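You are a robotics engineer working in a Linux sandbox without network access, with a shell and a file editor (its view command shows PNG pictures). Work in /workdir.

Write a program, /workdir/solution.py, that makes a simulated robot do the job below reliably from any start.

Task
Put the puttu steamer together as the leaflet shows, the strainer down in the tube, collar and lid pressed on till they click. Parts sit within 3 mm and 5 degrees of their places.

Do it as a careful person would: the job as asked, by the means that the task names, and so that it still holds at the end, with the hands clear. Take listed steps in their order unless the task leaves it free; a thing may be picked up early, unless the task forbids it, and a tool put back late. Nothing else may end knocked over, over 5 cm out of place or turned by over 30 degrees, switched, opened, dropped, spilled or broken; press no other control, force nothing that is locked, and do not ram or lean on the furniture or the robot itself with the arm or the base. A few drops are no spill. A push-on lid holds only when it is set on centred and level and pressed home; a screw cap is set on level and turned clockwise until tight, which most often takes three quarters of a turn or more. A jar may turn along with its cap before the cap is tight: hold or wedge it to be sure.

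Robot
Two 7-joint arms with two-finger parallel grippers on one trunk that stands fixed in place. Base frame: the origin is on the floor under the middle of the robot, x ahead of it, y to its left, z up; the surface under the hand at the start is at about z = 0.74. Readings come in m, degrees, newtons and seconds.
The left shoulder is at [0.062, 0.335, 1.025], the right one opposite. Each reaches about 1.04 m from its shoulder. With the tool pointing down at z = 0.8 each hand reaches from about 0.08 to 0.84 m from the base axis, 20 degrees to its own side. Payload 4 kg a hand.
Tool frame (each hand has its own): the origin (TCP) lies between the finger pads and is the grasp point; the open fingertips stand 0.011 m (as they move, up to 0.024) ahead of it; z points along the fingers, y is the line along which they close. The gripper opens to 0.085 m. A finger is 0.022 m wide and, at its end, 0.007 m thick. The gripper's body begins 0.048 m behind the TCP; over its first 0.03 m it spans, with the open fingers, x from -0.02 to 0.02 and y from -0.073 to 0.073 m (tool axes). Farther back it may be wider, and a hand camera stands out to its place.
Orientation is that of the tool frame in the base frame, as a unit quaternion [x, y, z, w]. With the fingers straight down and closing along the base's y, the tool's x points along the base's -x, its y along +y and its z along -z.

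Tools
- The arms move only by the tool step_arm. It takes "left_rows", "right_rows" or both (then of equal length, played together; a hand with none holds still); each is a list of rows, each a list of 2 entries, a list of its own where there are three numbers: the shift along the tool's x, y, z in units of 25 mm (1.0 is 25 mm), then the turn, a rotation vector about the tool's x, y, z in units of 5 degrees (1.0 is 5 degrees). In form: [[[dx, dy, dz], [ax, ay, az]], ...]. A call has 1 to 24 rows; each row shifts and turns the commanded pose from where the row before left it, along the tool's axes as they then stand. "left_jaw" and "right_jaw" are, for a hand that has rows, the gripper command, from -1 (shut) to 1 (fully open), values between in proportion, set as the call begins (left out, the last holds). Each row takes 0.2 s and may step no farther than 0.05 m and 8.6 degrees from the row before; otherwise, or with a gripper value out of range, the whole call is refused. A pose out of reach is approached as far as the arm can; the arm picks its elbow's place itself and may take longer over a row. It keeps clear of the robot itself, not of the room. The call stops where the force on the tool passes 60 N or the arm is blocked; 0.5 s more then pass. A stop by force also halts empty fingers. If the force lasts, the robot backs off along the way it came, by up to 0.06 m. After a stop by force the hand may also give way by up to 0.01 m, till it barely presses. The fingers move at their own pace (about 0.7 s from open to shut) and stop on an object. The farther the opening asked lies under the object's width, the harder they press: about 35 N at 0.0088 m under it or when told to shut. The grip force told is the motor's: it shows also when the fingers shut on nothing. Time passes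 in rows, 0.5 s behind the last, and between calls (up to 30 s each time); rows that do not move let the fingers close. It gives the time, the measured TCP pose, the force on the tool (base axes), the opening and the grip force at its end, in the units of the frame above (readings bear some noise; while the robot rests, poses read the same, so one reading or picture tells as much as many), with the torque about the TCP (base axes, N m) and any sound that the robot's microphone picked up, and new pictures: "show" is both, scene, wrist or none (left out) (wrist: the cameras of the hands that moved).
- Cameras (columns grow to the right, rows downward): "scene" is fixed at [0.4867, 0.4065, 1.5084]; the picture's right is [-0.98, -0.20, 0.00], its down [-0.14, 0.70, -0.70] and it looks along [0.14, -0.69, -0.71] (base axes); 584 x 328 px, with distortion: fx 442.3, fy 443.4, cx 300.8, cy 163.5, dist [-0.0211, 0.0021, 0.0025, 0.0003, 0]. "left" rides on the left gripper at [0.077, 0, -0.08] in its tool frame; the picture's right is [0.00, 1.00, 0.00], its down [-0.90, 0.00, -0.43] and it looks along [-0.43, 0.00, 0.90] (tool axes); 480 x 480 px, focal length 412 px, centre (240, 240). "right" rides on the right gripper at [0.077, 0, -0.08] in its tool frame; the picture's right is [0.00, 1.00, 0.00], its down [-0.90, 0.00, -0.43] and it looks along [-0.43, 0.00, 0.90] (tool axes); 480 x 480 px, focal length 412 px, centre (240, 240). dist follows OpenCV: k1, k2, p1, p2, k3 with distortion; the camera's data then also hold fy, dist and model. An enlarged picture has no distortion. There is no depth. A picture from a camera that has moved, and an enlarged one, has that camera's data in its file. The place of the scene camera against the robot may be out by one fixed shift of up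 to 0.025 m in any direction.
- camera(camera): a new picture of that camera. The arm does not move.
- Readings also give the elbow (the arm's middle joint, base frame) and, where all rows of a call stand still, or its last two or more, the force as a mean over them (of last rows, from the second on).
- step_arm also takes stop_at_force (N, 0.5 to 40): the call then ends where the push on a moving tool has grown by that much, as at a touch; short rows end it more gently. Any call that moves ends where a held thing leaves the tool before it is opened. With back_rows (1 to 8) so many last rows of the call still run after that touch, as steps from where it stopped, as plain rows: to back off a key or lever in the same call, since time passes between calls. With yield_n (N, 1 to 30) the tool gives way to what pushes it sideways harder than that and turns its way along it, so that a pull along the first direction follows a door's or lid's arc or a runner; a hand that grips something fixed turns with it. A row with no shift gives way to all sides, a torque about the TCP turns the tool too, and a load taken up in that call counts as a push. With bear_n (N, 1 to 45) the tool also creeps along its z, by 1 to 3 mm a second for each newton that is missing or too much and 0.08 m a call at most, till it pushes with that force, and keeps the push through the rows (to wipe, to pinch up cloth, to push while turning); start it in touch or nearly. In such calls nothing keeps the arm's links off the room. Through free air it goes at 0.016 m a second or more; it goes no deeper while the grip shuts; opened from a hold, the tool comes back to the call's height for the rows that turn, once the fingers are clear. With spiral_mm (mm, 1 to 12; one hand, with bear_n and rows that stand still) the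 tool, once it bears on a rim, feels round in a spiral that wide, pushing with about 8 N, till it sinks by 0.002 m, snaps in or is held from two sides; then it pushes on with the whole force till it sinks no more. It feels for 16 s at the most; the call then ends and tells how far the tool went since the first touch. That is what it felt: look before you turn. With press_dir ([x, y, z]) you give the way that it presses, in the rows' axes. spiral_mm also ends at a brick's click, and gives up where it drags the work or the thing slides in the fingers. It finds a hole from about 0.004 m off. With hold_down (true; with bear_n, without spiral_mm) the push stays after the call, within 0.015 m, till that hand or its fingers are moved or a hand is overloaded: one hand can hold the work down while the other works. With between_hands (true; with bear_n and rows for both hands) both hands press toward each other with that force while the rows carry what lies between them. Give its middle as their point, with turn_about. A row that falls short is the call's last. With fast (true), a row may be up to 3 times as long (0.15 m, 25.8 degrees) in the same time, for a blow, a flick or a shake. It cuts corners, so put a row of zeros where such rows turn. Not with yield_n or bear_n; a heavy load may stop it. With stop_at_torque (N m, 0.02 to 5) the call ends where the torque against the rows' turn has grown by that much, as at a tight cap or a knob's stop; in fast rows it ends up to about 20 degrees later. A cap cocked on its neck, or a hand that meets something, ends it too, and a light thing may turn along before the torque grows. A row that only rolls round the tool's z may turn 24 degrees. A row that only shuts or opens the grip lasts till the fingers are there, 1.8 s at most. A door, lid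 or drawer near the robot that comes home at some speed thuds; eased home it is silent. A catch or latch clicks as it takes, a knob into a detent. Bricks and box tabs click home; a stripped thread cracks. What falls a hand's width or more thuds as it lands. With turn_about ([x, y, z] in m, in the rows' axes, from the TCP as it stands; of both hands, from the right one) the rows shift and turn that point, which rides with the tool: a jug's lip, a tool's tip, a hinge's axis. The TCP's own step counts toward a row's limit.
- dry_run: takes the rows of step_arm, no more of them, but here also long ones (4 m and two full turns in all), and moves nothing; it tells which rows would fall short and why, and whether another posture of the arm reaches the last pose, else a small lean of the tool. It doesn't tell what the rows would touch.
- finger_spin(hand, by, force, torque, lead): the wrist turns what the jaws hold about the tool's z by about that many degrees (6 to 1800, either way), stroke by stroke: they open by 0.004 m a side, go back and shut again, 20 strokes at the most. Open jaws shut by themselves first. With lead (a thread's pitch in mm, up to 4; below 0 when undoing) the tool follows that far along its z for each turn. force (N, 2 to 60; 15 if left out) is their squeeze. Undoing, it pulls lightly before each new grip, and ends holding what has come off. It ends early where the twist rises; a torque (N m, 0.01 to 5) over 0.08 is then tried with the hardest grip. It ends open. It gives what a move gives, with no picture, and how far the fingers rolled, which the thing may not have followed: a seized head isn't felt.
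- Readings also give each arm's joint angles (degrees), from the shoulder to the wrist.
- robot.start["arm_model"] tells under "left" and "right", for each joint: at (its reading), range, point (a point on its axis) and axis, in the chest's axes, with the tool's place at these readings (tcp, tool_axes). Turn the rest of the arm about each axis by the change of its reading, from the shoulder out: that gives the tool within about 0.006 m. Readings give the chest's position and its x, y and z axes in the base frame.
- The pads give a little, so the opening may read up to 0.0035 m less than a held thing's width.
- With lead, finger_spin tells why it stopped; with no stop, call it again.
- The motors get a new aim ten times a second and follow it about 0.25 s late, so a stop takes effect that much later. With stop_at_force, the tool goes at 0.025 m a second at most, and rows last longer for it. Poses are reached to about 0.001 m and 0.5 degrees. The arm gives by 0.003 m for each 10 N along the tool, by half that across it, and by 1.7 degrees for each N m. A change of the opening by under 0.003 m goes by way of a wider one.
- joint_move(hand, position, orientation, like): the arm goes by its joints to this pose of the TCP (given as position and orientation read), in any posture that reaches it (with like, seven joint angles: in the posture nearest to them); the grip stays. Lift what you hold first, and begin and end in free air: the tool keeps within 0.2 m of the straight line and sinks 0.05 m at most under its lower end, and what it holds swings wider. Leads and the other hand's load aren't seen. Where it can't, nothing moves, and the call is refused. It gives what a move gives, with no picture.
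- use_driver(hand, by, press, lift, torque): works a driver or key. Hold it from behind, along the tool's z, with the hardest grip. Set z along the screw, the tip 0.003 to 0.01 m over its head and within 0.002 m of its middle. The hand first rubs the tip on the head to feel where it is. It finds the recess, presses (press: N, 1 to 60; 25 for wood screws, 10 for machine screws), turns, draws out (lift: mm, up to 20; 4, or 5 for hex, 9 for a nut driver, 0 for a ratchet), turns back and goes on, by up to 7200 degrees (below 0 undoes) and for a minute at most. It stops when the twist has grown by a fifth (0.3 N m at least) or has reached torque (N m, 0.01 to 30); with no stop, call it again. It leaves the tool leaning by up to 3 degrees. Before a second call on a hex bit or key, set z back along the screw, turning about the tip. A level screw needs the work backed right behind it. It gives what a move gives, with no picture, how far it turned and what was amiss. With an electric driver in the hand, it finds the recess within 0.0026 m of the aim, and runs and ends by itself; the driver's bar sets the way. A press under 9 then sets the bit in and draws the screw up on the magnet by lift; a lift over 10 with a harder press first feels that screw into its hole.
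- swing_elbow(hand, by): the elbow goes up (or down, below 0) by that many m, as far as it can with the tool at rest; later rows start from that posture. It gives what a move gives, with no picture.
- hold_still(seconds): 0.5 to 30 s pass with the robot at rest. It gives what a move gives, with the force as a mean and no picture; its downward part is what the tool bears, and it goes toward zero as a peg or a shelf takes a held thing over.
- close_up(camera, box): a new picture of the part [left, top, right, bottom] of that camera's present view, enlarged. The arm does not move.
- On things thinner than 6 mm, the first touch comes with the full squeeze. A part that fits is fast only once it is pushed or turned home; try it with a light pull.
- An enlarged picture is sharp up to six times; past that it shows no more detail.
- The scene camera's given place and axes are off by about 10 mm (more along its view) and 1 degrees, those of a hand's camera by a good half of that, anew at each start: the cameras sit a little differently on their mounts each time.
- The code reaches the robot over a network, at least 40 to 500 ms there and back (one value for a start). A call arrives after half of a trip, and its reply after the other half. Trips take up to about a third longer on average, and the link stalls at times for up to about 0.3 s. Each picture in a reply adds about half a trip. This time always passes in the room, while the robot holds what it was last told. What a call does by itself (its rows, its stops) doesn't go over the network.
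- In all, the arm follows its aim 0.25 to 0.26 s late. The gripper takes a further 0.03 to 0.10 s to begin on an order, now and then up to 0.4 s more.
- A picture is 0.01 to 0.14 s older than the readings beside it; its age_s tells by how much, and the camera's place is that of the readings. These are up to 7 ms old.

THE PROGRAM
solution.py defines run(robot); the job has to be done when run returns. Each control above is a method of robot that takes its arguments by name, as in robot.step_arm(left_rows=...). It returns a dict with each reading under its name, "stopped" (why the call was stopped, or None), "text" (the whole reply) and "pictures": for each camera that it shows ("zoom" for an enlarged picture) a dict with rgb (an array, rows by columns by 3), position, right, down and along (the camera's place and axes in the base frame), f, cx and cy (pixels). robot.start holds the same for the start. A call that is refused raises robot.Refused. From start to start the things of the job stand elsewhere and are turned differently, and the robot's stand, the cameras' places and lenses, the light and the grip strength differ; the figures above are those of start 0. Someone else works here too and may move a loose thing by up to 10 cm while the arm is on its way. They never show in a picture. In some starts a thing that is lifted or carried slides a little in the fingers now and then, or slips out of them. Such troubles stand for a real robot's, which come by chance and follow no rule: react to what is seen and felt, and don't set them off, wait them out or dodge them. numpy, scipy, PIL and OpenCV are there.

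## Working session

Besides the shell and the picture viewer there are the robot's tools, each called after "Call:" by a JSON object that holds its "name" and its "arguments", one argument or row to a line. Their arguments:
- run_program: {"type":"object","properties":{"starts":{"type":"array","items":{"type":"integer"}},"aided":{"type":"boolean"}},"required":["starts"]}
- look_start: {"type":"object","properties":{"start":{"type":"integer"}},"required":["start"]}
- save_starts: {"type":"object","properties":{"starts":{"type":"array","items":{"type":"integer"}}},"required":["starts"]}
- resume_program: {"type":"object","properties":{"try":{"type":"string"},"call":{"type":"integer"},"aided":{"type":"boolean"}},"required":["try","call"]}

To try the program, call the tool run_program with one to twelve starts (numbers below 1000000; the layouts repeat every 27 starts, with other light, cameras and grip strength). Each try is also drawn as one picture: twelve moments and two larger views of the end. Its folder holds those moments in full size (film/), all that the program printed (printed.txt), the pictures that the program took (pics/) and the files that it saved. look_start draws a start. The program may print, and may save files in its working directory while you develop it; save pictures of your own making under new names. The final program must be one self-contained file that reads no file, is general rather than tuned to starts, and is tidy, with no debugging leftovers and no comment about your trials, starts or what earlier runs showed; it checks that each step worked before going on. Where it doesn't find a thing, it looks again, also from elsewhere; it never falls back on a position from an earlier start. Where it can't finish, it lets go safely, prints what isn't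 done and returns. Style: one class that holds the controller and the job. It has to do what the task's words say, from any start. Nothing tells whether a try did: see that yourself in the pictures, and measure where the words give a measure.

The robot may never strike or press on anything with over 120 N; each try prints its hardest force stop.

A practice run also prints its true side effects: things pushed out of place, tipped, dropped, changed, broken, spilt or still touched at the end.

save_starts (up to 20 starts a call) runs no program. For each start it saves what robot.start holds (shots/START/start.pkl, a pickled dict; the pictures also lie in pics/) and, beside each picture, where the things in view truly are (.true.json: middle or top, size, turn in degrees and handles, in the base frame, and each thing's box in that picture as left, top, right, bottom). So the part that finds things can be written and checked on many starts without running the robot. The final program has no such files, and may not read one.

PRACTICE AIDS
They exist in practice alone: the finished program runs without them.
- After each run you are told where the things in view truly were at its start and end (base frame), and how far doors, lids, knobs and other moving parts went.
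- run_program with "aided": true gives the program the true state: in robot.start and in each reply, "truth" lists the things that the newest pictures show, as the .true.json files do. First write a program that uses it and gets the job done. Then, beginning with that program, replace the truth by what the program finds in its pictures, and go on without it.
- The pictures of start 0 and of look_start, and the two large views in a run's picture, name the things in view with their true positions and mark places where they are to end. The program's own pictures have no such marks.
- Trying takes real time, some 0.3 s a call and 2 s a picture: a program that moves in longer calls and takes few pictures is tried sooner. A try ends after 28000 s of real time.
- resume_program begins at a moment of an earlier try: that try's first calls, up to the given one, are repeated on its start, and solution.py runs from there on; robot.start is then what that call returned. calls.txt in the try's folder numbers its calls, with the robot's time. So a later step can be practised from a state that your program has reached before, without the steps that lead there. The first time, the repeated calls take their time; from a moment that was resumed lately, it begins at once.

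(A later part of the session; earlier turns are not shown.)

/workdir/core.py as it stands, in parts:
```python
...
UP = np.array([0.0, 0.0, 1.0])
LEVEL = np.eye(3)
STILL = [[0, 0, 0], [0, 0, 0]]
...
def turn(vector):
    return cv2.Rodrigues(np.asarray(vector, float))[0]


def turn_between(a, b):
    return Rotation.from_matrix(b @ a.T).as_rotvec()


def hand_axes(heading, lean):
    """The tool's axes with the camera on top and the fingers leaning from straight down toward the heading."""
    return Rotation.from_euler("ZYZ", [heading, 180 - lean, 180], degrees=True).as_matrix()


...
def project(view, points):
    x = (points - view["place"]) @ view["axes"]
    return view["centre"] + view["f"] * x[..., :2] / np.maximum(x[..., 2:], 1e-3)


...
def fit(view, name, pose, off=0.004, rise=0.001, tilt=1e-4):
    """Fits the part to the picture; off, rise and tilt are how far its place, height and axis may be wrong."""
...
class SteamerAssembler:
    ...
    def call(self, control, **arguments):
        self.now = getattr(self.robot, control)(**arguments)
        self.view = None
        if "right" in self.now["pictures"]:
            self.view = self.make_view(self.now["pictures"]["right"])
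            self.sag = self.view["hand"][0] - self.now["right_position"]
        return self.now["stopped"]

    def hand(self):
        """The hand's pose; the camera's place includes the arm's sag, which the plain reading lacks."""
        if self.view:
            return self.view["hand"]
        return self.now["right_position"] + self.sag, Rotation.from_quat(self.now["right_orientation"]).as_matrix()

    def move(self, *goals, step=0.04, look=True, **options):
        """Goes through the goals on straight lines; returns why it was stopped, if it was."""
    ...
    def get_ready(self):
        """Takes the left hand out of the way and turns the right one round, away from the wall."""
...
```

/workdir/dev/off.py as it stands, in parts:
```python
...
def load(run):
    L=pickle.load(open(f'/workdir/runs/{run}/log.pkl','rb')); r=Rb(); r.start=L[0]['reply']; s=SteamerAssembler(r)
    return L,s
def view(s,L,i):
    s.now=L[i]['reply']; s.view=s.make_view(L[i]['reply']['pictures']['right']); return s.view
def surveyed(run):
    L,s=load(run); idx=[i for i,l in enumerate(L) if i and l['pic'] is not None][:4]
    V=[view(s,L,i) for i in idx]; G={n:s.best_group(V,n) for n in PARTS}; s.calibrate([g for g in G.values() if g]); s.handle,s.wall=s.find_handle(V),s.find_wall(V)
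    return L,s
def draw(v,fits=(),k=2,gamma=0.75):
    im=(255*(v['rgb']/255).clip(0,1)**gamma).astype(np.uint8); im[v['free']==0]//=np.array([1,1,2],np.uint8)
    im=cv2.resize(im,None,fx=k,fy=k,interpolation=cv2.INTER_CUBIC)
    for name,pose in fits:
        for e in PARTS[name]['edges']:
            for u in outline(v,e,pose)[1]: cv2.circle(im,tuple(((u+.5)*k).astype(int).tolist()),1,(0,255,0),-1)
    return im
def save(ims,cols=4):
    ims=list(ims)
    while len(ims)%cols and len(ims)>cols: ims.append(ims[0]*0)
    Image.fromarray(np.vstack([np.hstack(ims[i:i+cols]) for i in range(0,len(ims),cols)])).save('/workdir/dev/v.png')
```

```bash
cd /workdir; for s in 0 1 2 3 5 8; do echo "== $s"; grep -E 'saf=(22|4)|heard|None|plan' runs/008_start$s/dev.txt | cut -c1-150; done
```

```text
== 0
     get_ready None 
     plan collar heading -60 lean 25 set 41 
[18] t=49.6  rows=10 saf=4 p=[ 620.  -176.   873.5] F=[-0.7 -0.8 -0.6] w=76.6 STOP touch 5 
[19] t=53.7  rows=23 saf=22 p=[ 620.7 -176.4  871.1] F=[-2.2 -1.4  1.3] w=76.3 STOP touch 17
     plan tube heading 0 lean 10 set 16 
[32] t=83.0  rows=12 saf=4 p=[ 622.3 -173.8  997.8] F=[ 0.4  0.1 -0.1] w=57.5 STOP touch 11 heard: snap
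     plan strainer heading 0 lean 10 set 16 
[44] t=112.8  rows=24 saf=4 p=[ 622.4 -172.1 1069.8] F=[ 0.9 -0.2  0.1] w=13.8 
[45] t=118.5  rows=24 saf=4 p=[ 622.2 -173.4 1002.5] F=[0.3 0.2 0.3] w=13.8 STOP touch 24
     locate strainer None 
     plan lid heading 60 lean 10 set 16 
     locate tube None 
== 1
     get_ready None 
     plan collar heading -45 lean 25 set 42 
[18] t=58.6  rows=11 saf=4 p=[ 579.4 -175.7  865.3] F=[ 0.9 -0.7 -2.7] w=77.9 STOP touch 9  heard: snap
[19] t=63.9  rows=23 saf=22 p=[ 581.4 -174.   853.2] F=[-2.5  1.6 14.4] w=77.5 
     plan tube heading 0 lean 10 set 17 
[31] t=90.9  rows=13 saf=4 p=[ 581.1 -173.9  996.1] F=[-0.5  0.4  0.8] w=57.2 STOP touch 11
     plan strainer heading 0 lean 10 set 17 
[41] t=113.6  rows=6 p=[ 583.8 -175.6 1158.2] F=[ 0.4  0.1 -0.8] w=0.0 STOP stopped in row 6 (right hand): the held thing left the tool; the commanded
[43] t=120.6  rows=24 saf=4 p=[ 584.2 -176.6 1073.2] F=[-0.6  0.1 -0.7] w=0.0 
[44] t=125.7  rows=24 saf=4 p=[ 585.  -176.7 1012.8] F=[ 0.4 -0.1  0.4] w=0.0 STOP touch 23 heard: pop
[45] t=126.5  rows=1 p=[ 585.1 -176.7 1013. ] F=[0.  0.1 0.3] w=0.0  heard: snap
     locate strainer None 
     plan lid heading 0 lean 10 set 17 
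[57] t=153.7  rows=11 saf=4 p=[ 584.8 -172.8 1037.6] F=[-1.5 -0.4  1.4] w=22.8 STOP touch 8 
[58] t=158.0  rows=23 saf=22 p=[ 583.6 -173.5 1035.1] F=[-1.2  0.7  2.6] w=22.8 STOP touch 18 heard: snap, pop
[59] t=159.5  rows=3 jaw=-0.2 p=[ 583.2 -173.6 1034.5] F=[ 0.6 -0.3  0. ] w=34.4  heard: snap
== 2
     get_ready None 
     plan collar heading 30 lean 10 set 9 
     plan collar heading 15 lean 10 set 9 
[20] t=59.7  rows=11 saf=4 p=[ 597.5 -244.8  877.9] F=[-0.3  0.9  0.8] w=76.4 STOP touch 4 
[21] t=65.0  rows=23 saf=22 p=[ 597.8 -242.1  865.5] F=[-7.6  0.9 18. ] w=77.2 
     locate collar None 
     plan tube heading 0 lean 10 set 9 
[34] t=92.2  rows=13 saf=4 p=[ 599.2 -243.6 1012.1] F=[1.3 1.1 0. ] w=57.7 STOP touch 6 
     locate tube None 
     plan strainer heading 0 lean 10 set 9 
     locate tube None 
[49] t=124.5  rows=9 p=[ 449.3 -147.7 1114.6] F=[-0.8  0.  -1.1] w=14.1  heard: snap
== 3
     get_ready None 
     plan collar heading 45 lean 10 set 6 
     locate collar None 
     plan collar heading 45 lean 10 set 6 
     plan collar heading 90 lean 10 set 6 
[22] t=64.0  rows=11 saf=4 p=[ 643.8 -269.9  873.6] F=[-1.5 -0.4  1. ] w=76.7 STOP touch 7 
[23] t=68.8  rows=23 saf=22 p=[ 643.3 -269.4  867.9] F=[-0.8  0.9  0.8] w=76.7 STOP touch 19
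     plan tube heading 0 lean 15 set 6 
[35] t=97.8  rows=13 saf=4 p=[ 643.1 -269.6  993.3] F=[-0.3  0.2  0.6] w=57.8 STOP touch 11 heard: snap
     plan strainer heading 0 lean 10 set 6 
[47] t=128.0  rows=24 saf=4 p=[ 639.9 -270.2 1070.1] F=[ 0.5  0.2 -0.2] w=13.7 
[48] t=133.5  rows=24 saf=4 p=[ 640.7 -269.6 1000. ] F=[0.4 0.1 1.4] w=13.7 
[49] t=134.7  rows=4 saf=4 p=[ 640.9 -269.6 1000. ] F=[ 0.1 -0.7  0.9] w=13.6 STOP touch 2 
     locate strainer None 
     plan lid heading 0 lean 10 set 6 
[61] t=163.5  rows=12 saf=4 p=[ 642.1 -268.5 1035.3] F=[ 0.4 -0.5  0.6] w=22.8 STOP touch 9  heard: pop
[62] t=167.8  rows=23 saf=22 p=[ 643. -269. 1033.] F=[-1.1 -1.   1.1] w=22.8 STOP touch 17 heard: snap
== 5
     get_ready None 
     plan collar heading 90 lean 10 set 19 
[24] t=76.6  rows=11 saf=4 p=[ 603.6 -150.   876.1] F=[-0.1  0.1  0.7] w=77.2 STOP touch 4 
[25] t=81.9  rows=23 saf=22 p=[ 603.5 -147.2  863.2] F=[-6.7  1.  17.7] w=78.0 
     locate collar None 
     plan tube heading 15 lean 15 set 19 
[38] t=109.9  rows=13 saf=4 p=[ 602.5 -147.7 1007.1] F=[-1.4  0.2  0.9] w=57.6 STOP touch 7 
     locate tube None 
     plan strainer heading 0 lean 10 set 19 
     locate tube None 
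[51] t=137.2  rows=9 p=[ 562.4  -79.9 1130. ] F=[-0.3  0.6 -0.3] w=13.6  heard: snap
== 8
     get_ready None 
     plan collar heading -45 lean 10 set 4 
     plan collar heading 0 lean 10 set 4 
[20] t=58.7  rows=11 saf=4 p=[ 613.6 -298.2  868.4] F=[ 0.7  0.5 -0.4] w=78.1 STOP touch 8 
[21] t=61.9  rows=23 saf=22 p=[ 614.4 -297.9  866.7] F=[-3.1  0.7  2. ] w=78.1 STOP touch 12 heard: snap
     plan tube heading 0 lean 10 set 4 
[34] t=91.6  rows=13 saf=4 p=[ 613.3 -296.7  997.3] F=[-0.2 -1.   0.8] w=57.3 STOP touch 10
     plan strainer heading 0 lean 10 set 4 
[47] t=124.0  rows=24 saf=4 p=[ 611.8 -296.7 1068.8] F=[ 0.7  0.7 -1.2] w=14.1 
[48] t=129.8  rows=24 saf=4 p=[ 612.7 -297.7 1000.5] F=[ 0.7 -0.9  1.6] w=14.1 STOP touch 24
     locate strainer None 
     plan lid heading -15 lean 10 set 4 
[62] t=162.2  rows=12 saf=4 p=[ 611.2 -297.4 1036.4] F=[ 0.4 -0.3 -1.7] w=22.2 STOP touch 9  heard: pop, snap
[63] t=166.4  rows=23 saf=22 p=[ 612.1 -298.  1036.2] F=[-0.4 -0.7  0.2] w=22.2 STOP touch 17 heard: snap
```

```bash
cd /workdir; grep -n -B14 -A8 'saf=4' runs/008_start2/dev.txt | sed -n 22,50p | cut -c1-200
```

```text
49-     plan tube heading 0 lean 10 set 9 
50-[24] t=72.8  rows=11 jaw=0.88 p=[621.2 -57.2 974.8] F=[ 0.4 -0.2 -0.3] w=80.6 
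--
57-[27] t=79.0  rows=10 saf=5 p=[622.8 -58.8 892.8] F=[-0.7  0.6 -0.8] w=80.6 
58-[28] t=80.5  rows=3 jaw=-1.0 p=[622.7 -58.6 893.3] F=[ 0.2 -0.6  0.2] w=57.7 
59-     check_hold True in hand [-25.6   0.4 149.6] foot [624.7 -59.1 739.9] tilt 0.6 | err [ 1.  -0.6 -0.6] true tilt 0 (t=80.5) m [92 82] sh [35 44] 
60-[29] t=82.4  rows=6 p=[623.6 -58.5 922.8] F=[-0.3 -0.1 -0.8] w=57.7 
61-     check_hold True in hand [-26.2   0.5 149.6] foot [624.6 -58.9 769.3] tilt 0.5 | err [ 1.2 -0.3 -0.2] true tilt 0 (t=82.4) m [82 89] sh [35 44] 
62-[30] t=85.7  rows=13 p=[ 531.  -257.5 1043. ] F=[-1.3  0.2 -1.9] w=57.7 
63-     travel True q=[ 36.  18.  39.  89. -15.  67.  14.] elbow y -0.2537 
64-     check_hold True in hand [-27.3  -0.8 149.7] foot [ 529.7 -254.9  889.5] tilt 0.8 | err [0.2 0.2 0. ] true tilt 1 (t=85.7) m [86 46] sh [36 45] 
65-     locate collar off 3.2 foot [ 598.9 -241.5  839.5] tilt 0.0 | err [-0.1  0.5 -6.5] true tilt 12 (t=85.7) 
66-[31] t=87.6  rows=6 p=[ 598.  -237.9 1039.9] F=[ 0.  -0.3 -1.8] w=57.7 
67-     check_hold True in hand [-26.8  -0.8 149.7] foot [ 598.1 -237.   886.4] tilt 0.1 | err [ 0.1  0.9 -0.1] true tilt 0 (t=87.6) m [80 55] sh [35 44] 
68-[32] t=89.1  rows=4 p=[ 597.8 -243.4 1023.2] F=[-0.3  0.   0. ] w=57.7 
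69-     check_hold True in hand [-25.6   0.1 149.6] foot [ 599.4 -244.2  870.1] tilt 0.7 | err [1.9 0.6 0.6] true tilt 0 (t=89.1) m [82 56] sh [35 44] 
70-[33] t=90.4  rows=3 p=[ 598.2 -241.9 1021.6] F=[-0.6  0.6 -1.2] w=57.7 
71:[34] t=92.2  rows=13 saf=4 p=[ 599.2 -243.6 1012.1] F=[1.3 1.1 0. ] w=57.7 STOP touch 6 
72-     check_hold True in hand [-25.8   0.1 149.5] foot [ 599.8 -242.1  859.3] tilt 0.3 | err [1.6 0.5 0.8] true tilt 1 (t=92.2) m [88 59] sh [35 44] 
73-[35] t=93.6  rows=3 jaw=0.65 p=[ 599.3 -244.3 1012.4] F=[-0.1  0.  -0.7] w=70.7 
74-[36] t=95.7  rows=7 p=[ 599.1 -244.1 1052.3] F=[ 0.  -0.4  0.5] w=70.7 
75-     locate tube None 
76-     plan strainer heading 0 lean 10 set 9 
77-[37] t=99.3  rows=11 jaw=0.06 p=[522.9 -79.4 946.2] F=[ 0.   0.5 -0.5] w=44.6 
78-     travel True q=[ 54.  31.  35.  90. -16.  56. -16.] elbow y -0.1559 
79-     locate strainer off 0.7 foot [528.2 -80.5 739.5] tilt 0.0 | err [ 0.2  0.5 -0.5] true tilt 0 (t=99.3) 
```

```bash
cd /workdir; for s in 2 5 0 1; do echo "== $s"; n=$(grep -n 'saf=22' runs/008_start$s/dev.txt | head -1 | cut -d: -f1); sed -n "$((n-11)),$((n+4))p" runs/008_start$s/dev.txt | cut -c1-170 | sed 's/check_hold True//; s/(t=[0-9.]*)//'; done
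```

```text
== 2
[16] t=51.9  rows=6 p=[ 518.7 -394.3  797.1] F=[0.5 0.7 0.4] w=76.4 
      in hand [-2.4 -0.5 26.4] foot [ 521.2 -392.7  769.3] tilt 0.6 | err [0.3 0.3 0.3] true tilt 0  m [97 91] sh [ 50 100] 
[17] t=54.6  rows=10 p=[ 523.4 -250.9  909.8] F=[ 0.1 -1.1 -1.1] w=76.4 
     travel True q=[ 33.  25.  33. 106. -22.  43.  20.] elbow y -0.2338 
      in hand [-2.5 -0.5 26.5] foot [ 526.4 -249.9  881.9] tilt 0.1 | err [ 0.4  0.1 -0.1] true tilt 1  m [97 92] sh [ 48 100] 
     locate pot off 6.0 foot [ 600.7 -244.2  740.9] tilt 0.0 | err [ 4.5 -2.5  0.9] true tilt 0  
[18] t=56.7  rows=6 p=[ 596.2 -246.9  895.5] F=[-0.1  1.2 -0.4] w=76.4 
      in hand [-2.4 -0.5 26.4] foot [ 599.2 -245.9  867.7] tilt 0.2 | err [ 0.2  1.1 -0.3] true tilt 1  m [96 89] sh [ 48 100] 
[19] t=58.1  rows=4 p=[ 597.9 -246.2  883.8] F=[0.1 0.  0.5] w=76.4 
[20] t=59.7  rows=11 saf=4 p=[ 597.5 -244.8  877.9] F=[-0.3  0.9  0.8] w=76.4 STOP touch 4 
      in hand [-2.6 -0.5 26.6] foot [ 600.6 -243.5  849.9] tilt 0.1 | err [ 0.6  0.5 -0.1] true tilt 1  m [98 91] sh [ 48 100] 
[21] t=65.0  rows=23 saf=22 p=[ 597.8 -242.1  865.5] F=[-7.6  0.9 18. ] w=77.2 
      in hand [-1.7  1.5 21.9] foot [ 600.8 -242.8  842.2] tilt 6.6 | err [-0.3 -0.  -3.9] true tilt 12  m [51 33] sh [ 44 100] 
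[22] t=67.3  rows=3 jaw=1.0 p=[ 597.3 -242.1  865.7] F=[ 0.3  1.  -0.6] w=85.3 
[23] t=69.4  rows=7 p=[ 597.1 -244.2  894.3] F=[-0.2 -0.5  0.6] w=85.3 
     locate collar None 
== 5
[20] t=69.9  rows=15 p=[ 527.4 -168.5  906.1] F=[ 0.9  0.  -0.4] w=77.2 
     travel True q=[ 62.  43.  72. 102. -52.  61.  46.] elbow y -0.0788 
      in hand [-3.6  0.8 25.4] foot [ 529.4 -168.4  878.7] tilt 0.7 | err [ 0.3 -0.3 -1.3] true tilt 1  m [98 91] sh [ 72 100] 
     locate pot off 6.2 foot [ 606.7 -148.1  739.8] tilt 0.0 | err [ 5.6  0.6 -0.2] true tilt 0  
[21] t=72.2  rows=7 p=[ 609.1 -148.3  897.9] F=[-0.3 -0.7 -0.6] w=77.2 
      in hand [-3.9  0.8 25.7] foot [ 610.9 -147.8  870.4] tilt 0.4 | err [ 1.   0.1 -1.6] true tilt 1  m [98 91] sh [ 73 100] 
[22] t=73.7  rows=4 p=[ 604.1 -148.9  881.2] F=[-0.1  0.   0.2] w=77.2 
      in hand [-3.9  0.8 25.6] foot [ 605.6 -148.6  853.7] tilt 0.4 | err [ 0.7  0.4 -1.3] true tilt 0  m [98 91] sh [ 73 100] 
[23] t=75.0  rows=3 p=[ 605.  -148.8  882.5] F=[-0.3 -0.7 -0.8] w=77.2 
[24] t=76.6  rows=11 saf=4 p=[ 603.6 -150.   876.1] F=[-0.1  0.1  0.7] w=77.2 STOP touch 4 
      in hand [-3.9  0.8 25.6] foot [ 605.5 -149.6  848.9] tilt 0.4 | err [ 0.4 -0.6 -1.1] true tilt 1  m [98 91] sh [ 72 100] 
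[25] t=81.9  rows=23 saf=22 p=[ 603.5 -147.2  863.2] F=[-6.7  1.  17.7] w=78.0 
      in hand [-2.8  2.9 17.7] foot [ 605.4 -148.9  843.7] tilt 9.2 | err [-0.5 -0.5 -1.5] true tilt 11  m [98 81] sh [ 59 100] 
[26] t=84.2  rows=3 jaw=1.0 p=[ 603.4 -147.3  863.3] F=[ 0.5 -0.3  0.3] w=85.0 
[27] t=86.3  rows=7 p=[ 604.5 -147.4  893. ] F=[-0.2  1.3 -0.4] w=85.0 
     locate collar None 
== 0
[14] t=39.5  rows=6 p=[ 605.3 -405.5  795.4] F=[ 0.7  0.6 -0.4] w=76.6 
      in hand [-6.5  0.4 25.7] foot [ 607.2 -409.1  767.5] tilt 1.2 | err [-1.7  1.7 -1.5] true tilt 0  m [97 95] sh [ 51 100] 
[15] t=44.1  rows=19 p=[ 567.  -224.4  906.7] F=[-0.3  0.8 -0.7] w=76.6 
     travel True q=[ -7.  26. -13. 108. -21.  27.  54.] elbow y -0.3578 
      in hand [-6.5  0.4 26. ] foot [ 571.1 -220.8  878.8] tilt 0.7 | err [-0.9 -0.7 -1.2] true tilt 1  m [98 97] sh [ 51 100] 
     locate pot off 1.5 foot [ 624.1 -173.9  740.2] tilt 0.0 | err [-1.5  1.2  0.2] true tilt 0  
[16] t=46.3  rows=6 p=[ 618.6 -180.2  900.3] F=[0.6 0.1 0.1] w=76.6 
      in hand [-6.8  0.4 26. ] foot [ 622.7 -176.4  872.4] tilt 0.5 | err [-1.3 -0.4 -1.6] true tilt 2  m [98 96] sh [ 51 100] 
[17] t=47.8  rows=4 p=[ 620.6 -176.6  881.7] F=[ 0.4  0.1 -0.1] w=76.6 
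[18] t=49.6  rows=10 saf=4 p=[ 620.  -176.   873.5] F=[-0.7 -0.8 -0.6] w=76.6 STOP touch 5 
      in hand [-6.9  0.4 26.1] foot [ 624.5 -172.5  845.4] tilt 0.2 | err [-1.5 -0.5 -1.6] true tilt 1  m [98 96] sh [ 51 100] 
[19] t=53.7  rows=23 saf=22 p=[ 620.7 -176.4  871.1] F=[-2.2 -1.4  1.3] w=76.3 STOP touch 17
      in hand [-5.9  0.4 26.3] foot [ 625.8 -171.9  843.4] tilt 3.9 | err [-0.8 -0.4 -1.7] true tilt 6  m [98 96] sh [ 51 100] 
[20] t=55.3  rows=3 jaw=1.0 p=[ 620.  -175.1  871.4] F=[-0.2  0.3 -0.2] w=85.1 
[21] t=57.4  rows=7 p=[ 619.6 -175.1  909.9] F=[ 0.   0.2 -0.5] w=85.1 
     locate collar off 1.2 foot [ 624.8 -172.9  838.8] tilt 0.0 | err [-0.2 -0.9 -5.2] true tilt 9  
== 1
[14] t=48.3  rows=6 p=[ 730.3 -408.5  797.3] F=[-0.1 -0.3 -1.1] w=77.9 
      in hand [-8.4 -0.3 26. ] foot [ 733.  -410.2  768.7] tilt 1.4 | err [-0.8  1.6 -1.3] true tilt 0  m [97 97] sh [ 58 100] 
[15] t=52.5  rows=17 p=[ 526.  -222.8  907. ] F=[0.4 0.6 0.3] w=77.9 
     travel True q=[ -4.  22.  -7. 116. -33.  26.  66.] elbow y -0.3476 
      in hand [-8.4 -0.3 26.2] foot [ 528.8 -218.9  878.3] tilt 0.9 | err [-1.1  1.1 -1.7] true tilt 1  m [97 97] sh [ 58 100] 
     locate pot off 0.3 foot [ 582.  -172.   739.6] tilt 0.0 | err [-1.8  1.3 -0.4] true tilt 0  
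[16] t=54.6  rows=6 p=[ 578.7 -176.3  899.8] F=[-0.3 -0.1 -0.6] w=77.9 
      in hand [-8.5 -0.3 26.2] foot [ 581.4 -172.3  871.1] tilt 0.5 | err [-0.6  0.7 -1.9] true tilt 2  m [98 96] sh [ 59 100] 
[17] t=56.2  rows=4 p=[ 580.1 -176.   882.9] F=[ 0.1  0.1 -0.7] w=77.9 
[18] t=58.6  rows=11 saf=4 p=[ 579.4 -175.7  865.3] F=[ 0.9 -0.7 -2.7] w=77.9 STOP touch 9  heard: snap
      in hand [-8.9 -0.4 26. ] foot [ 581.7 -172.4  836.7] tilt 1.5 | err [-1.   0.7 -1.3] true tilt 0  m [98 94] sh [ 58 100] 
[19] t=63.9  rows=23 saf=22 p=[ 581.4 -174.   853.2] F=[-2.5  1.6 14.4] w=77.5 
      in hand [-5.4 -0.2 17.8] foot [ 583.6 -170.7  833.4] tilt 4.0 | err [-0.   0.8 -4.7] true tilt 0  m [77 46] sh [ 44 100] 
[20] t=65.9  rows=3 jaw=1.0 p=[ 581.3 -174.   853.2] F=[0.1 1.1 0. ] w=85.3 
[21] t=68.0  rows=7 p=[ 580.  -174.7  883.5] F=[-0.1  0.4 -0.1] w=85.3 
     locate collar off 0.3 foot [ 582.1 -171.7  836.6] tilt 0.0 | err [-0.9  0.3 -1.4] true tilt 0  
```

```bash
cd /workdir/dev; cat > t7.py <<'EOF'
from off import *
ims=[]
for run,i in (('008_start2',17),('008_start5',20),('008_start0',15)):
    L,s=surveyed(run); v=view(s,L,i); g=s.places['pot'].copy()
    f=fit(v,'pot',(g,LEVEL)); print(run,g*1000,f['pose'][0]*1000,f['merits'],f['shown'])
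    im=draw(v,[('pot',f['pose'])],k=2); c=(project(v,g+.11*UP)*2).astype(int); c=np.clip(c,300,660)
    ims.append(im[c[1]-300:c[1]+300,c[0]-300:c[0]+300])
save(ims,3)
EOF
python3 t7.py
cat > t8.py <<'EOF'
from off import *
import sys
L,s=load(sys.argv[1])
cmd=None
for i,l in enumerate(L[1:],1):
    a,r=l['args'],l['reply']
    if l['tag']=='join': cmd=(np.array(a['position']),Rotation.from_quat(a['orientation']).as_matrix()); continue
    if cmd is None or 'right_rows' not in a: continue
    p0=cmd[0]
    for d,w in a['right_rows']:
        cmd=(cmd[0]+cmd[1]@np.array(d)*.025, cmd[1]@turn(np.radians(np.array(w)*5)))
    P=np.array(r['right_position']); 
    if l['pic'] is None: continue
    v=view(s,L,i)
    print(i,'mv',np.round((cmd[0]-p0)*1000),'cam-cmd',np.round((v['hand'][0]-cmd[0])*1000,1),'read-cmd',np.round((P-cmd[0])*1000,1),'rot',np.round(np.degrees(turn_between(cmd[1],v['hand'][1])),2),'STOP' if r['stopped'] else '')
    if r['stopped']: cmd=(P,cmd[1])
EOF
python3 t8.py 008_start8 | head -48
```

```text
008_start2 [ 596.13 -240.26  740.23] [ 596.08 -240.04  740.19] [0.94 0.95] [0.82 1.  ]
008_start5 [ 600.58 -146.54  739.86] [ 600.24 -147.07  741.44] [0.62 0.99] [0.74 0.81]
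008_start0 [ 624.92 -172.63  740.44] [ 624.15 -173.86  740.23] [0.81 0.9 ] [1. 1.]
5 mv [  0. -30.   0.] cam-cmd [-0.3  1.2 -2.2] read-cmd [-0.7  0.7 -0.8] rot [ 0.03 -0.18  0.14] 
6 mv [ 61. 198.   2.] cam-cmd [2.4 0.8 1.6] read-cmd [ 2.1 -0.1  3. ] rot [ 0.27 -0.19 -0.01] 
7 mv [  77. -220.  -23.] cam-cmd [ 2.   1.6 -1.5] read-cmd [ 1.6  1.  -0. ] rot [-0.13 -0.18 -0.05] 
8 mv [-190.  149.    3.] cam-cmd [ 1.  -0.1 -3. ] read-cmd [ 0.7 -0.7 -1.3] rot [-0.09  0.02  0.14] 
9 mv [  42.   43. -243.] cam-cmd [-1.1 -0.5 -3.3] read-cmd [-1.4 -1.1 -1.8] rot [-0.18 -0.11  0.16] 
10 mv [  3.  -0. -48.] cam-cmd [-0.2 -1.1 -2.3] read-cmd [-0.4 -1.6 -0.8] rot [ 0.03 -0.01  0.14] 
11 mv [19. 49. 47.] cam-cmd [ 0.3  1.7 -1.4] read-cmd [0.1 0.9 0.1] rot [-0.08 -0.22  0.08] 
12 mv [ -1.  -1. -49.] cam-cmd [ 0.7  3.4 -1.6] read-cmd [ 0.5  2.6 -0.1] rot [ 0.17 -0.15 -0.09] 
13 mv [-0. -2. -4.] cam-cmd [ 0.6  3.  -0.5] read-cmd [0.7 2.1 1.1] rot [-0.05 -0.27 -0.25] 
14 mv [  0.   0. -19.] cam-cmd [ 0.7  1.5 -1. ] read-cmd [0.3 0.8 0.6] rot [-0.05 -0.25 -0.06] 
15 mv [0. 0. 0.] cam-cmd [ 0.6  1.6 -0.2] read-cmd [0.6 1.1 1.5] rot [-0.06 -0.27 -0.07] 
16 mv [ 0. -0. 30.] cam-cmd [1.  1.3 0.6] read-cmd [0.8 0.4 2.3] rot [-0.01 -0.27 -0.04] 
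17 mv [  32. -242.  109.] cam-cmd [-0.   4.5  1.7] read-cmd [-0.3  3.7  3. ] rot [ 0.09 -0.13 -0.11] 
18 mv [ 72.   2. -11.] cam-cmd [0.1 1.2 0.7] read-cmd [-0.2  0.6  2.3] rot [ 0.18 -0.02 -0.12] 
19 mv [ -0.   3. -13.] cam-cmd [0.3 0.9 0.1] read-cmd [0.  0.4 1.7] rot [ 0.23 -0.17 -0.1 ] 
20 mv [ -0.   0. -24.] cam-cmd [-0.8  0.8  8.2] read-cmd [-0.8  0.1 10. ] rot [ 0.32 -0.34 -0.12] STOP
21 mv [ -0.  -0. -23.] cam-cmd [ 1.3  1.1 19.8] read-cmd [ 0.9  0.4 21.3] rot [ 0.26 -0.1  -0.06] STOP
22 mv [0. 0. 0.] cam-cmd [ 1.7  0.1 -1.6] read-cmd [ 1.3 -0.7  0.1] rot [ 0.27 -0.1  -0.05] 
23 mv [ 0.  0. 40.] cam-cmd [-0.5 -0.   0.2] read-cmd [-0.8 -0.7  1.6] rot [ 0.27 -0.1  -0.06] 
24 mv [ 66. 164.  66.] cam-cmd [ 1.7  0.5 -0.7] read-cmd [ 1.4 -0.1  0.9] rot [ 0.13 -0.24 -0.17] 
25 mv [ -1.  -1. -46.] cam-cmd [ 1.3  1.1 -0.9] read-cmd [1.1 0.6 0.8] rot [-0.03 -0.36 -0.28] 
26 mv [ 1. -0. -4.] cam-cmd [ 1.   1.  -0.4] read-cmd [0.6 0.6 1.3] rot [-0.   -0.07  0.06] 
27 mv [  0.   0. -32.] cam-cmd [ 0.3 -0.6 -0.2] read-cmd [-0.  -1.3  1.1] rot [ 0.21 -0.26 -0.11] 
28 mv [0. 0. 0.] cam-cmd [ 0.3 -0.5  0.2] read-cmd [-0.  -1.2  1.4] rot [ 0.17 -0.26 -0.12] 
29 mv [ 0.  0. 30.] cam-cmd [ 0.2 -1.5 -0.8] read-cmd [-0.3 -2.1  0.6] rot [ 0.18 -0.26 -0.11] 
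30 mv [-138. -167.  123.] cam-cmd [ 3.1  0.1 -0. ] read-cmd [ 2.8 -0.8  1.5] rot [ 0.07  0.06 -0.08] 
31 mv [ 68.   3. -12.] cam-cmd [ 1.  -0.8  0.6] read-cmd [ 0.7 -1.5  2.1] rot [-0.03 -0.17 -0.09] 
32 mv [  2.   1. -16.] cam-cmd [ 1.1 -1.8 -0.2] read-cmd [ 1.1 -2.6  1.1] rot [-0.07 -0.35 -0.12] 
33 mv [-0.  1.  1.] cam-cmd [ 1.2 -2.  -0.2] read-cmd [ 1.1 -2.2  1.6] rot [ 0.04 -0.32 -0.06] 
34 mv [ -0.   0. -30.] cam-cmd [ 1.4 -0.5  8.7] read-cmd [ 1.2 -1.2 10.1] rot [-0.35 -0.38 -0.06] STOP
35 mv [0. 0. 0.] cam-cmd [ 0.   1.4 -1.6] read-cmd [-0.3  0.7 -0.1] rot [ 0.15 -0.18 -0.09] 
36 mv [ 0.  0. 40.] cam-cmd [-2.4  1.  -1.5] read-cmd [-2.6  0.3  0.1] rot [ 0.16 -0.21 -0.09] 
37 mv [-27. 177. -90.] cam-cmd [-1.1  1.2 -2.7] read-cmd [-1.5  0.6 -1.2] rot [ 0.03 -0.23  0.01] 
38 mv [  0.   0. -46.] cam-cmd [-1.4  1.3 -0.6] read-cmd [-1.6  0.6  1.1] rot [-0.11 -0.22  0.11] 
39 mv [ 0.  0. -6.] cam-cmd [-0.7  1.3 -0. ] read-cmd [-0.9  0.4  1.8] rot [-0.24 -0.24  0.21] 
40 mv [ -1.   0. -21.] cam-cmd [-0.7  0.8 -1.5] read-cmd [-1.  -0.2  0.2] rot [ 0.12 -0.08 -0.18] 
41 mv [0. 0. 0.] cam-cmd [-0.8  0.9 -1.3] read-cmd [-1.  -0.1  0.4] rot [ 0.16 -0.07 -0.18] 
42 mv [ 0.  0. 30.] cam-cmd [-1.7 -0.3 -0.9] read-cmd [-1.7 -0.8  0.6] rot [ 0.1  -0.09 -0.19] 
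43 mv [ -44. -183.  260.] cam-cmd [-2.1  0.6 -3.3] read-cmd [-2.4 -0.3 -1.5] rot [ 0.15  0.08 -0.28] 
44 mv [71.  4. -8.] cam-cmd [-3.2  0.2 -1.2] read-cmd [-3.2 -0.5  0.5] rot [-0.02 -0.33  0.19] 
45 mv [  1.   0. -17.] cam-cmd [-1.4 -0.8 -1.7] read-cmd [-1.6 -1.7 -0.2] rot [ 0.1  -0.09  0.15] 
46 mv [-1.  1.  1.] cam-cmd [-1.7 -0.2 -1.8] read-cmd [-2.1 -0.9 -0.3] rot [-0.12 -0.11  0.13] 
49 mv [0. 0. 0.] cam-cmd [-0.6 -0.7  2.6] read-cmd [-1.  -1.4  4.2] rot [-0.32 -0.17  0.11] 
50 mv [0. 0. 0.] cam-cmd [-1.2  0.2  2.9] read-cmd [-1.3 -0.4  4.5] rot [-0.3  -0.17  0.12] 
51 mv [ 0. -0. 40.] cam-cmd [-1.4  0.3  3. ] read-cmd [-1.8 -0.3  4.5] rot [-0.31 -0.17  0.12] 
52 mv [ 190. -180. -178.] cam-cmd [-1.1 -2.4  3.3] read-cmd [-1.2 -3.   4.9] rot [-0.27 -0.33 -0.1 ] 
53 mv [  2.   1. -47.] cam-cmd [ 1.7 -1.6  3. ] read-cmd [ 1.3 -2.5  4.3] rot [-0.18 -0.19  0.11] 
54 mv [-2. -0. -3.] cam-cmd [-0.1 -1.   3.3] read-cmd [-0.3 -1.9  5. ] rot [-0.08 -0.12 -0.19] 
```

View /workdir/dev/v.png

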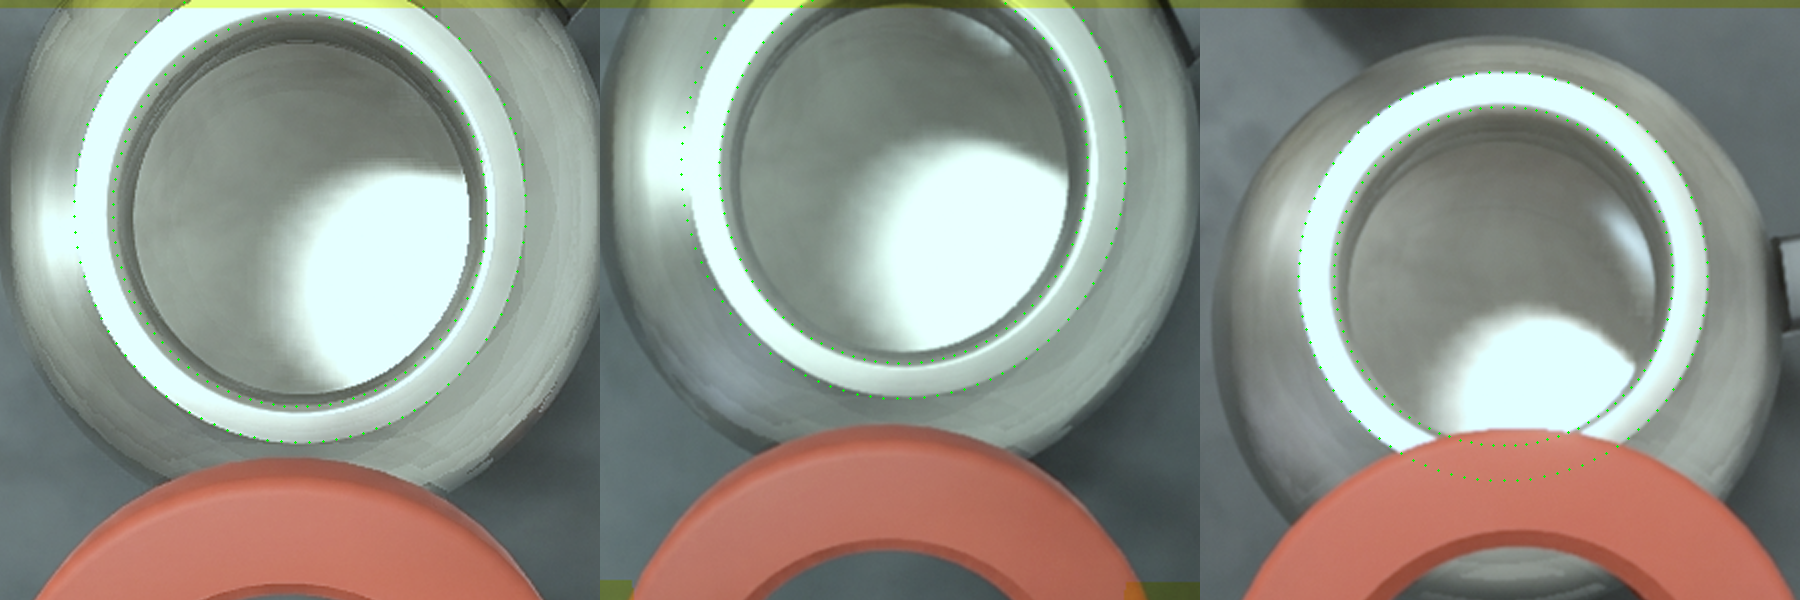

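```bash
cd /workdir; cat > dev/exp1.py <<'EOF'

def run(robot):
    import pickle
    s = SteamerAssembler(robot); s.get_ready()
    s.move((np.array([.60,-.2,1.03]), hand_axes(15,15)), look=False)
    A = s.hand()[1]; rng = np.random.default_rng(0); D = []
    def go(d, n=1, still=2, tag="", **o):
        p0 = np.array(s.now["right_position"])
        s.call("step_arm", right_rows=[[(A.T @ np.array(d) / 25 / n).tolist(), [0,0,0]]] * n + [STILL] * still, **o)
        D.append((tag, d, n, (np.array(s.now["right_position"]) - p0) * 1000, s.now["right_joint angles"], s.now["t"]))
    for d in ([0,1,0],)*5 + ([0,-1,0],)*5 + ([0,.3,0],)*5 + ([0,2,0],[0,-2,0])*3 + ([1,0,0],)*4 + ([-1,0,0],)*4: go(d, tag="a")
    for k in range(8): go([0,0,-3], tag="b")
    go([0,0,24], 3, tag="b")
    for k in range(5): go([0,0,-15], 5, tag="c", stop_at_force=4); go([0,0,15], 2, tag="c")
    for k in range(4): go([0,0,-15], 15, tag="d"); go([0,0,15], 2, tag="d")
    for k in range(3): go([0,0,0], 1, tag="e")
    for k in range(60): go((rng.normal(size=3) * rng.choice([.5,1,3,10])).round(1).tolist(), tag="f")
    pickle.dump(D, open("D.pkl", "wb"))
EOF
cat core.py dev/exp1.py > solution.py
```

```text
(no output)
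```

Call:
{"name": "run_program", "arguments": {
  "starts": [0],
  "aided": true
}}

```text
start 0: the program ran to its end; ended at 172 s after 124 calls; force stops 0; side effects: none; picture: runs/009_start0/film.png
truly, at the start (base frame, m): round-bellied steamer pot middle [0.662, -0.197, 0.795], turned -96.0 degrees; steamer tube middle [0.701, -0.034, 0.817], turned 52.0 degrees; long-stemmed strainer middle [0.553, -0.022, 0.801], turned 170.0 degrees; red rubber collar middle [0.609, -0.411, 0.752], turned 132.0 degrees; black-knobbed steamer lid middle [0.777, -0.36, 0.759], turned 12.0 degrees; brass ball stem middle [0.624, 0.068, 0.779], turned 90.0 degrees; flat brass ring middle [0.604, 0.158, 0.747], turned -90.0 degrees; tall vase stem middle [0.644, 0.248, 0.785], turned 90.0 degrees; pointed brass finial middle [0.579, 0.343, 0.772], turned 90.0 degrees
truly, at the end (base frame, m): round-bellied steamer pot middle [0.662, -0.197, 0.795], turned -96.0 degrees; steamer tube middle [0.701, -0.034, 0.817], turned 52.0 degrees; long-stemmed strainer middle [0.553, -0.022, 0.801], turned 170.0 degrees; red rubber collar middle [0.609, -0.411, 0.752], turned 132.0 degrees; black-knobbed steamer lid middle [0.777, -0.36, 0.759], turned 12.0 degrees; pointed brass finial middle [0.579, 0.343, 0.772], turned 90.0 degrees; tall vase stem middle [0.644, 0.248, 0.785], turned 90.0 degrees; leaflet middle [0.943, -0.073, 0.873], turned -91.0 degrees; brass lamp foot middle [0.704, 0.373, 0.778], turned 90.0 degrees; flat brass ring middle [0.604, 0.158, 0.747], turned -90.0 degrees; brass ball stem middle [0.624, 0.068, 0.779], turned 90.0 degrees; cotton wick middle [0.749, 0.076, 0.761], turned -129.0 degrees; cotton wick middle [0.749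, 0.22, 0.761], turned 90.0 degrees; cotton wick middle [0.799, 0.076, 0.761], turned 59.0 degrees
```

```bash
cd /workdir; python3 - <<'EOF'
import pickle,numpy as np
np.set_printoptions(precision=1,suppress=True,floatmode='fixed')
D=pickle.load(open('runs/009_start0/D.pkl','rb')); e=np.zeros(3); E=[]
for tag,d,n,m,q,t in D:
    e=e+m-d; E.append(e)
    if tag!='f': print(tag,d,'got',m,'cum',e, end=' | ' if len(E)%2 else '\n')
E=np.array(E); print()
f=[i for i,x in enumerate(D) if x[0]=='f']; d=np.array([D[i][1] for i in f],float); de=E[f]-E[np.array(f)-1]; nm=np.linalg.norm(d,axis=1)
for lo,hi in((0,1.2),(1.2,3),(3,8),(8,50)):
    k=(nm>=lo)&(nm<hi); print(lo,hi,k.sum(),'rms change',np.sqrt((de[k]**2).mean(0)))
print('std',E[f].std(0)); print([np.corrcoef(E[f][:,j],np.sign(d[:,j]))[0,1].round(2) for j in range(3)],[np.corrcoef(E[f][:,j],E[np.array(f)-1][:,j])[0,1].round(2) for j in range(3)])
EOF
```

```text
a [0, 1, 0] got [-1.3  2.1  0.4] cum [-1.3  1.1  0.4] | a [0, 1, 0] got [-0.4  0.9 -0.1] cum [-1.7  1.0  0.3]
a [0, 1, 0] got [-0.8  0.2  0.4] cum [-2.5  0.2  0.7] | a [0, 1, 0] got [-0.3  1.3 -0.9] cum [-2.8  0.5 -0.2]
a [0, 1, 0] got [-0.4  0.8  0.1] cum [-3.2  0.3 -0.1] | a [0, -1, 0] got [0.0 0.0 0.0] cum [-3.2  1.3 -0.1]
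a [0, -1, 0] got [ 0.5 -0.7 -0.2] cum [-2.7  1.6 -0.3] | a [0, -1, 0] got [ 0.1 -1.0  0.1] cum [-2.6  1.6 -0.2]
a [0, -1, 0] got [-0.5 -2.1  0.1] cum [-3.1  0.5 -0.1] | a [0, -1, 0] got [ 0.0 -1.0  0.0] cum [-3.1  0.5 -0.1]
a [0, 0.3, 0] got [-0.1  0.9 -0.1] cum [-3.2  1.1 -0.2] | a [0, 0.3, 0] got [0.0 0.0 0.0] cum [-3.2  0.8 -0.2]
a [0, 0.3, 0] got [0.0 0.0 0.0] cum [-3.2  0.5 -0.2] | a [0, 0.3, 0] got [0.0 0.0 0.0] cum [-3.2  0.2 -0.2]
a [0, 0.3, 0] got [-0.1  1.0  0.0] cum [-3.3  0.9 -0.2] | a [0, 2, 0] got [0.4 2.3 0.1] cum [-2.9  1.2 -0.1]
a [0, -2, 0] got [-0.6 -1.7  0.0] cum [-3.5  1.5 -0.1] | a [0, 2, 0] got [ 0.2  1.6 -0.8] cum [-3.3  1.1 -0.9]
a [0, -2, 0] got [ 0.5 -2.3  0.2] cum [-2.8  0.8 -0.7] | a [0, 2, 0] got [-0.5  2.1 -0.1] cum [-3.3  0.9 -0.8]
a [0, -2, 0] got [ 0.4 -2.0  0.2] cum [-2.9  0.9 -0.6] | a [1, 0, 0] got [ 0.9  1.2 -0.2] cum [-3.0  2.1 -0.8]
a [1, 0, 0] got [ 0.1 -0.9  0.0] cum [-3.9  1.2 -0.8] | a [1, 0, 0] got [ 1.2  0.1 -0.2] cum [-3.7  1.3 -1.0]
a [1, 0, 0] got [0.9 0.3 0.3] cum [-3.8  1.6 -0.7] | a [-1, 0, 0] got [0.0 0.0 0.1] cum [-2.8  1.6 -0.6]
a [-1, 0, 0] got [-1.2 -1.4  0.0] cum [-3.0  0.2 -0.6] | a [-1, 0, 0] got [-1.4  0.8 -0.1] cum [-3.4  1.0 -0.7]
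a [-1, 0, 0] got [-1.2  0.8 -0.1] cum [-3.6  1.8 -0.8] | b [0, 0, -3] got [ 0.4 -0.9 -3.3] cum [-3.2  0.9 -1.1]
b [0, 0, -3] got [-1.6  0.3 -3.0] cum [-4.8  1.2 -1.1] | b [0, 0, -3] got [ 1.0  0.2 -3.4] cum [-3.8  1.4 -1.5]
b [0, 0, -3] got [ 0.5 -1.2 -3.0] cum [-3.3  0.2 -1.5] | b [0, 0, -3] got [ 0.5  1.3 -2.8] cum [-2.8  1.5 -1.3]
b [0, 0, -3] got [ 0.1 -0.3 -2.1] cum [-2.7  1.2 -0.4] | b [0, 0, -3] got [-0.9 -0.3 -3.2] cum [-3.6  0.9 -0.6]
b [0, 0, -3] got [ 0.1 -0.8 -2.8] cum [-3.5  0.1 -0.4] | b [0, 0, 24] got [ 1.3  1.0 23.2] cum [-2.2  1.1 -1.2]
c [0, 0, -15] got [ -1.3  -1.4 -14.0] cum [-3.5 -0.3 -0.2] | c [0, 0, 15] got [ 0.9  0.4 14.5] cum [-2.6  0.1 -0.7]
c [0, 0, -15] got [ -1.3   1.0 -15.2] cum [-3.9  1.1 -0.9] | c [0, 0, 15] got [-0.2  1.3 15.1] cum [-4.1  2.4 -0.8]
c [0, 0, -15] got [  0.1  -1.3 -15.1] cum [-4.0  1.1 -0.9] | c [0, 0, 15] got [ 0.0 -0.4 14.5] cum [-4.0  0.7 -1.4]
c [0, 0, -15] got [  0.3   0.5 -14.2] cum [-3.7  1.2 -0.6] | c [0, 0, 15] got [ 0.2 -1.1 15.5] cum [-3.5  0.1 -0.1]
c [0, 0, -15] got [  0.3   1.3 -14.9] cum [-3.2  1.4  0.0] | c [0, 0, 15] got [-1.8 -1.9 14.3] cum [-5.0 -0.5 -0.7]
d [0, 0, -15] got [  0.0   1.2 -15.8] cum [-5.0  0.7 -1.5] | d [0, 0, 15] got [-0.9  0.9 14.2] cum [-5.9  1.6 -2.3]
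d [0, 0, -15] got [  0.3  -1.3 -14.8] cum [-5.6  0.3 -2.1] | d [0, 0, 15] got [ 0.9 -0.8 14.9] cum [-4.7 -0.5 -2.2]
d [0, 0, -15] got [ -0.7   1.4 -16.8] cum [-5.4  0.9 -4.0] | d [0, 0, 15] got [-0.7  0.0 14.6] cum [-6.1  0.9 -4.4]
d [0, 0, -15] got [  1.0  -0.7 -14.5] cum [-5.1  0.2 -3.9] | d [0, 0, 15] got [-1.5 -0.3 13.5] cum [-6.6 -0.1 -5.4]
e [0, 0, 0] got [-0.1  0.0 -0.1] cum [-6.7 -0.1 -5.5] | e [0, 0, 0] got [0.0 0.0 0.0] cum [-6.7 -0.1 -5.5]
e [0, 0, 0] got [0.0 0.0 0.0] cum [-6.7 -0.1 -5.5] | 
0 1.2 14 rms change [0.5 0.5 0.6]
1.2 3 20 rms change [0.5 0.5 0.7]
3 8 12 rms change [0.6 0.6 0.7]
8 50 14 rms change [0.6 0.8 0.9]
std [0.5 0.7 0.6]
[np.float64(-0.08), np.float64(-0.06), np.float64(-0.07)] [np.float64(0.41), np.float64(0.65), np.float64(0.42)]
```

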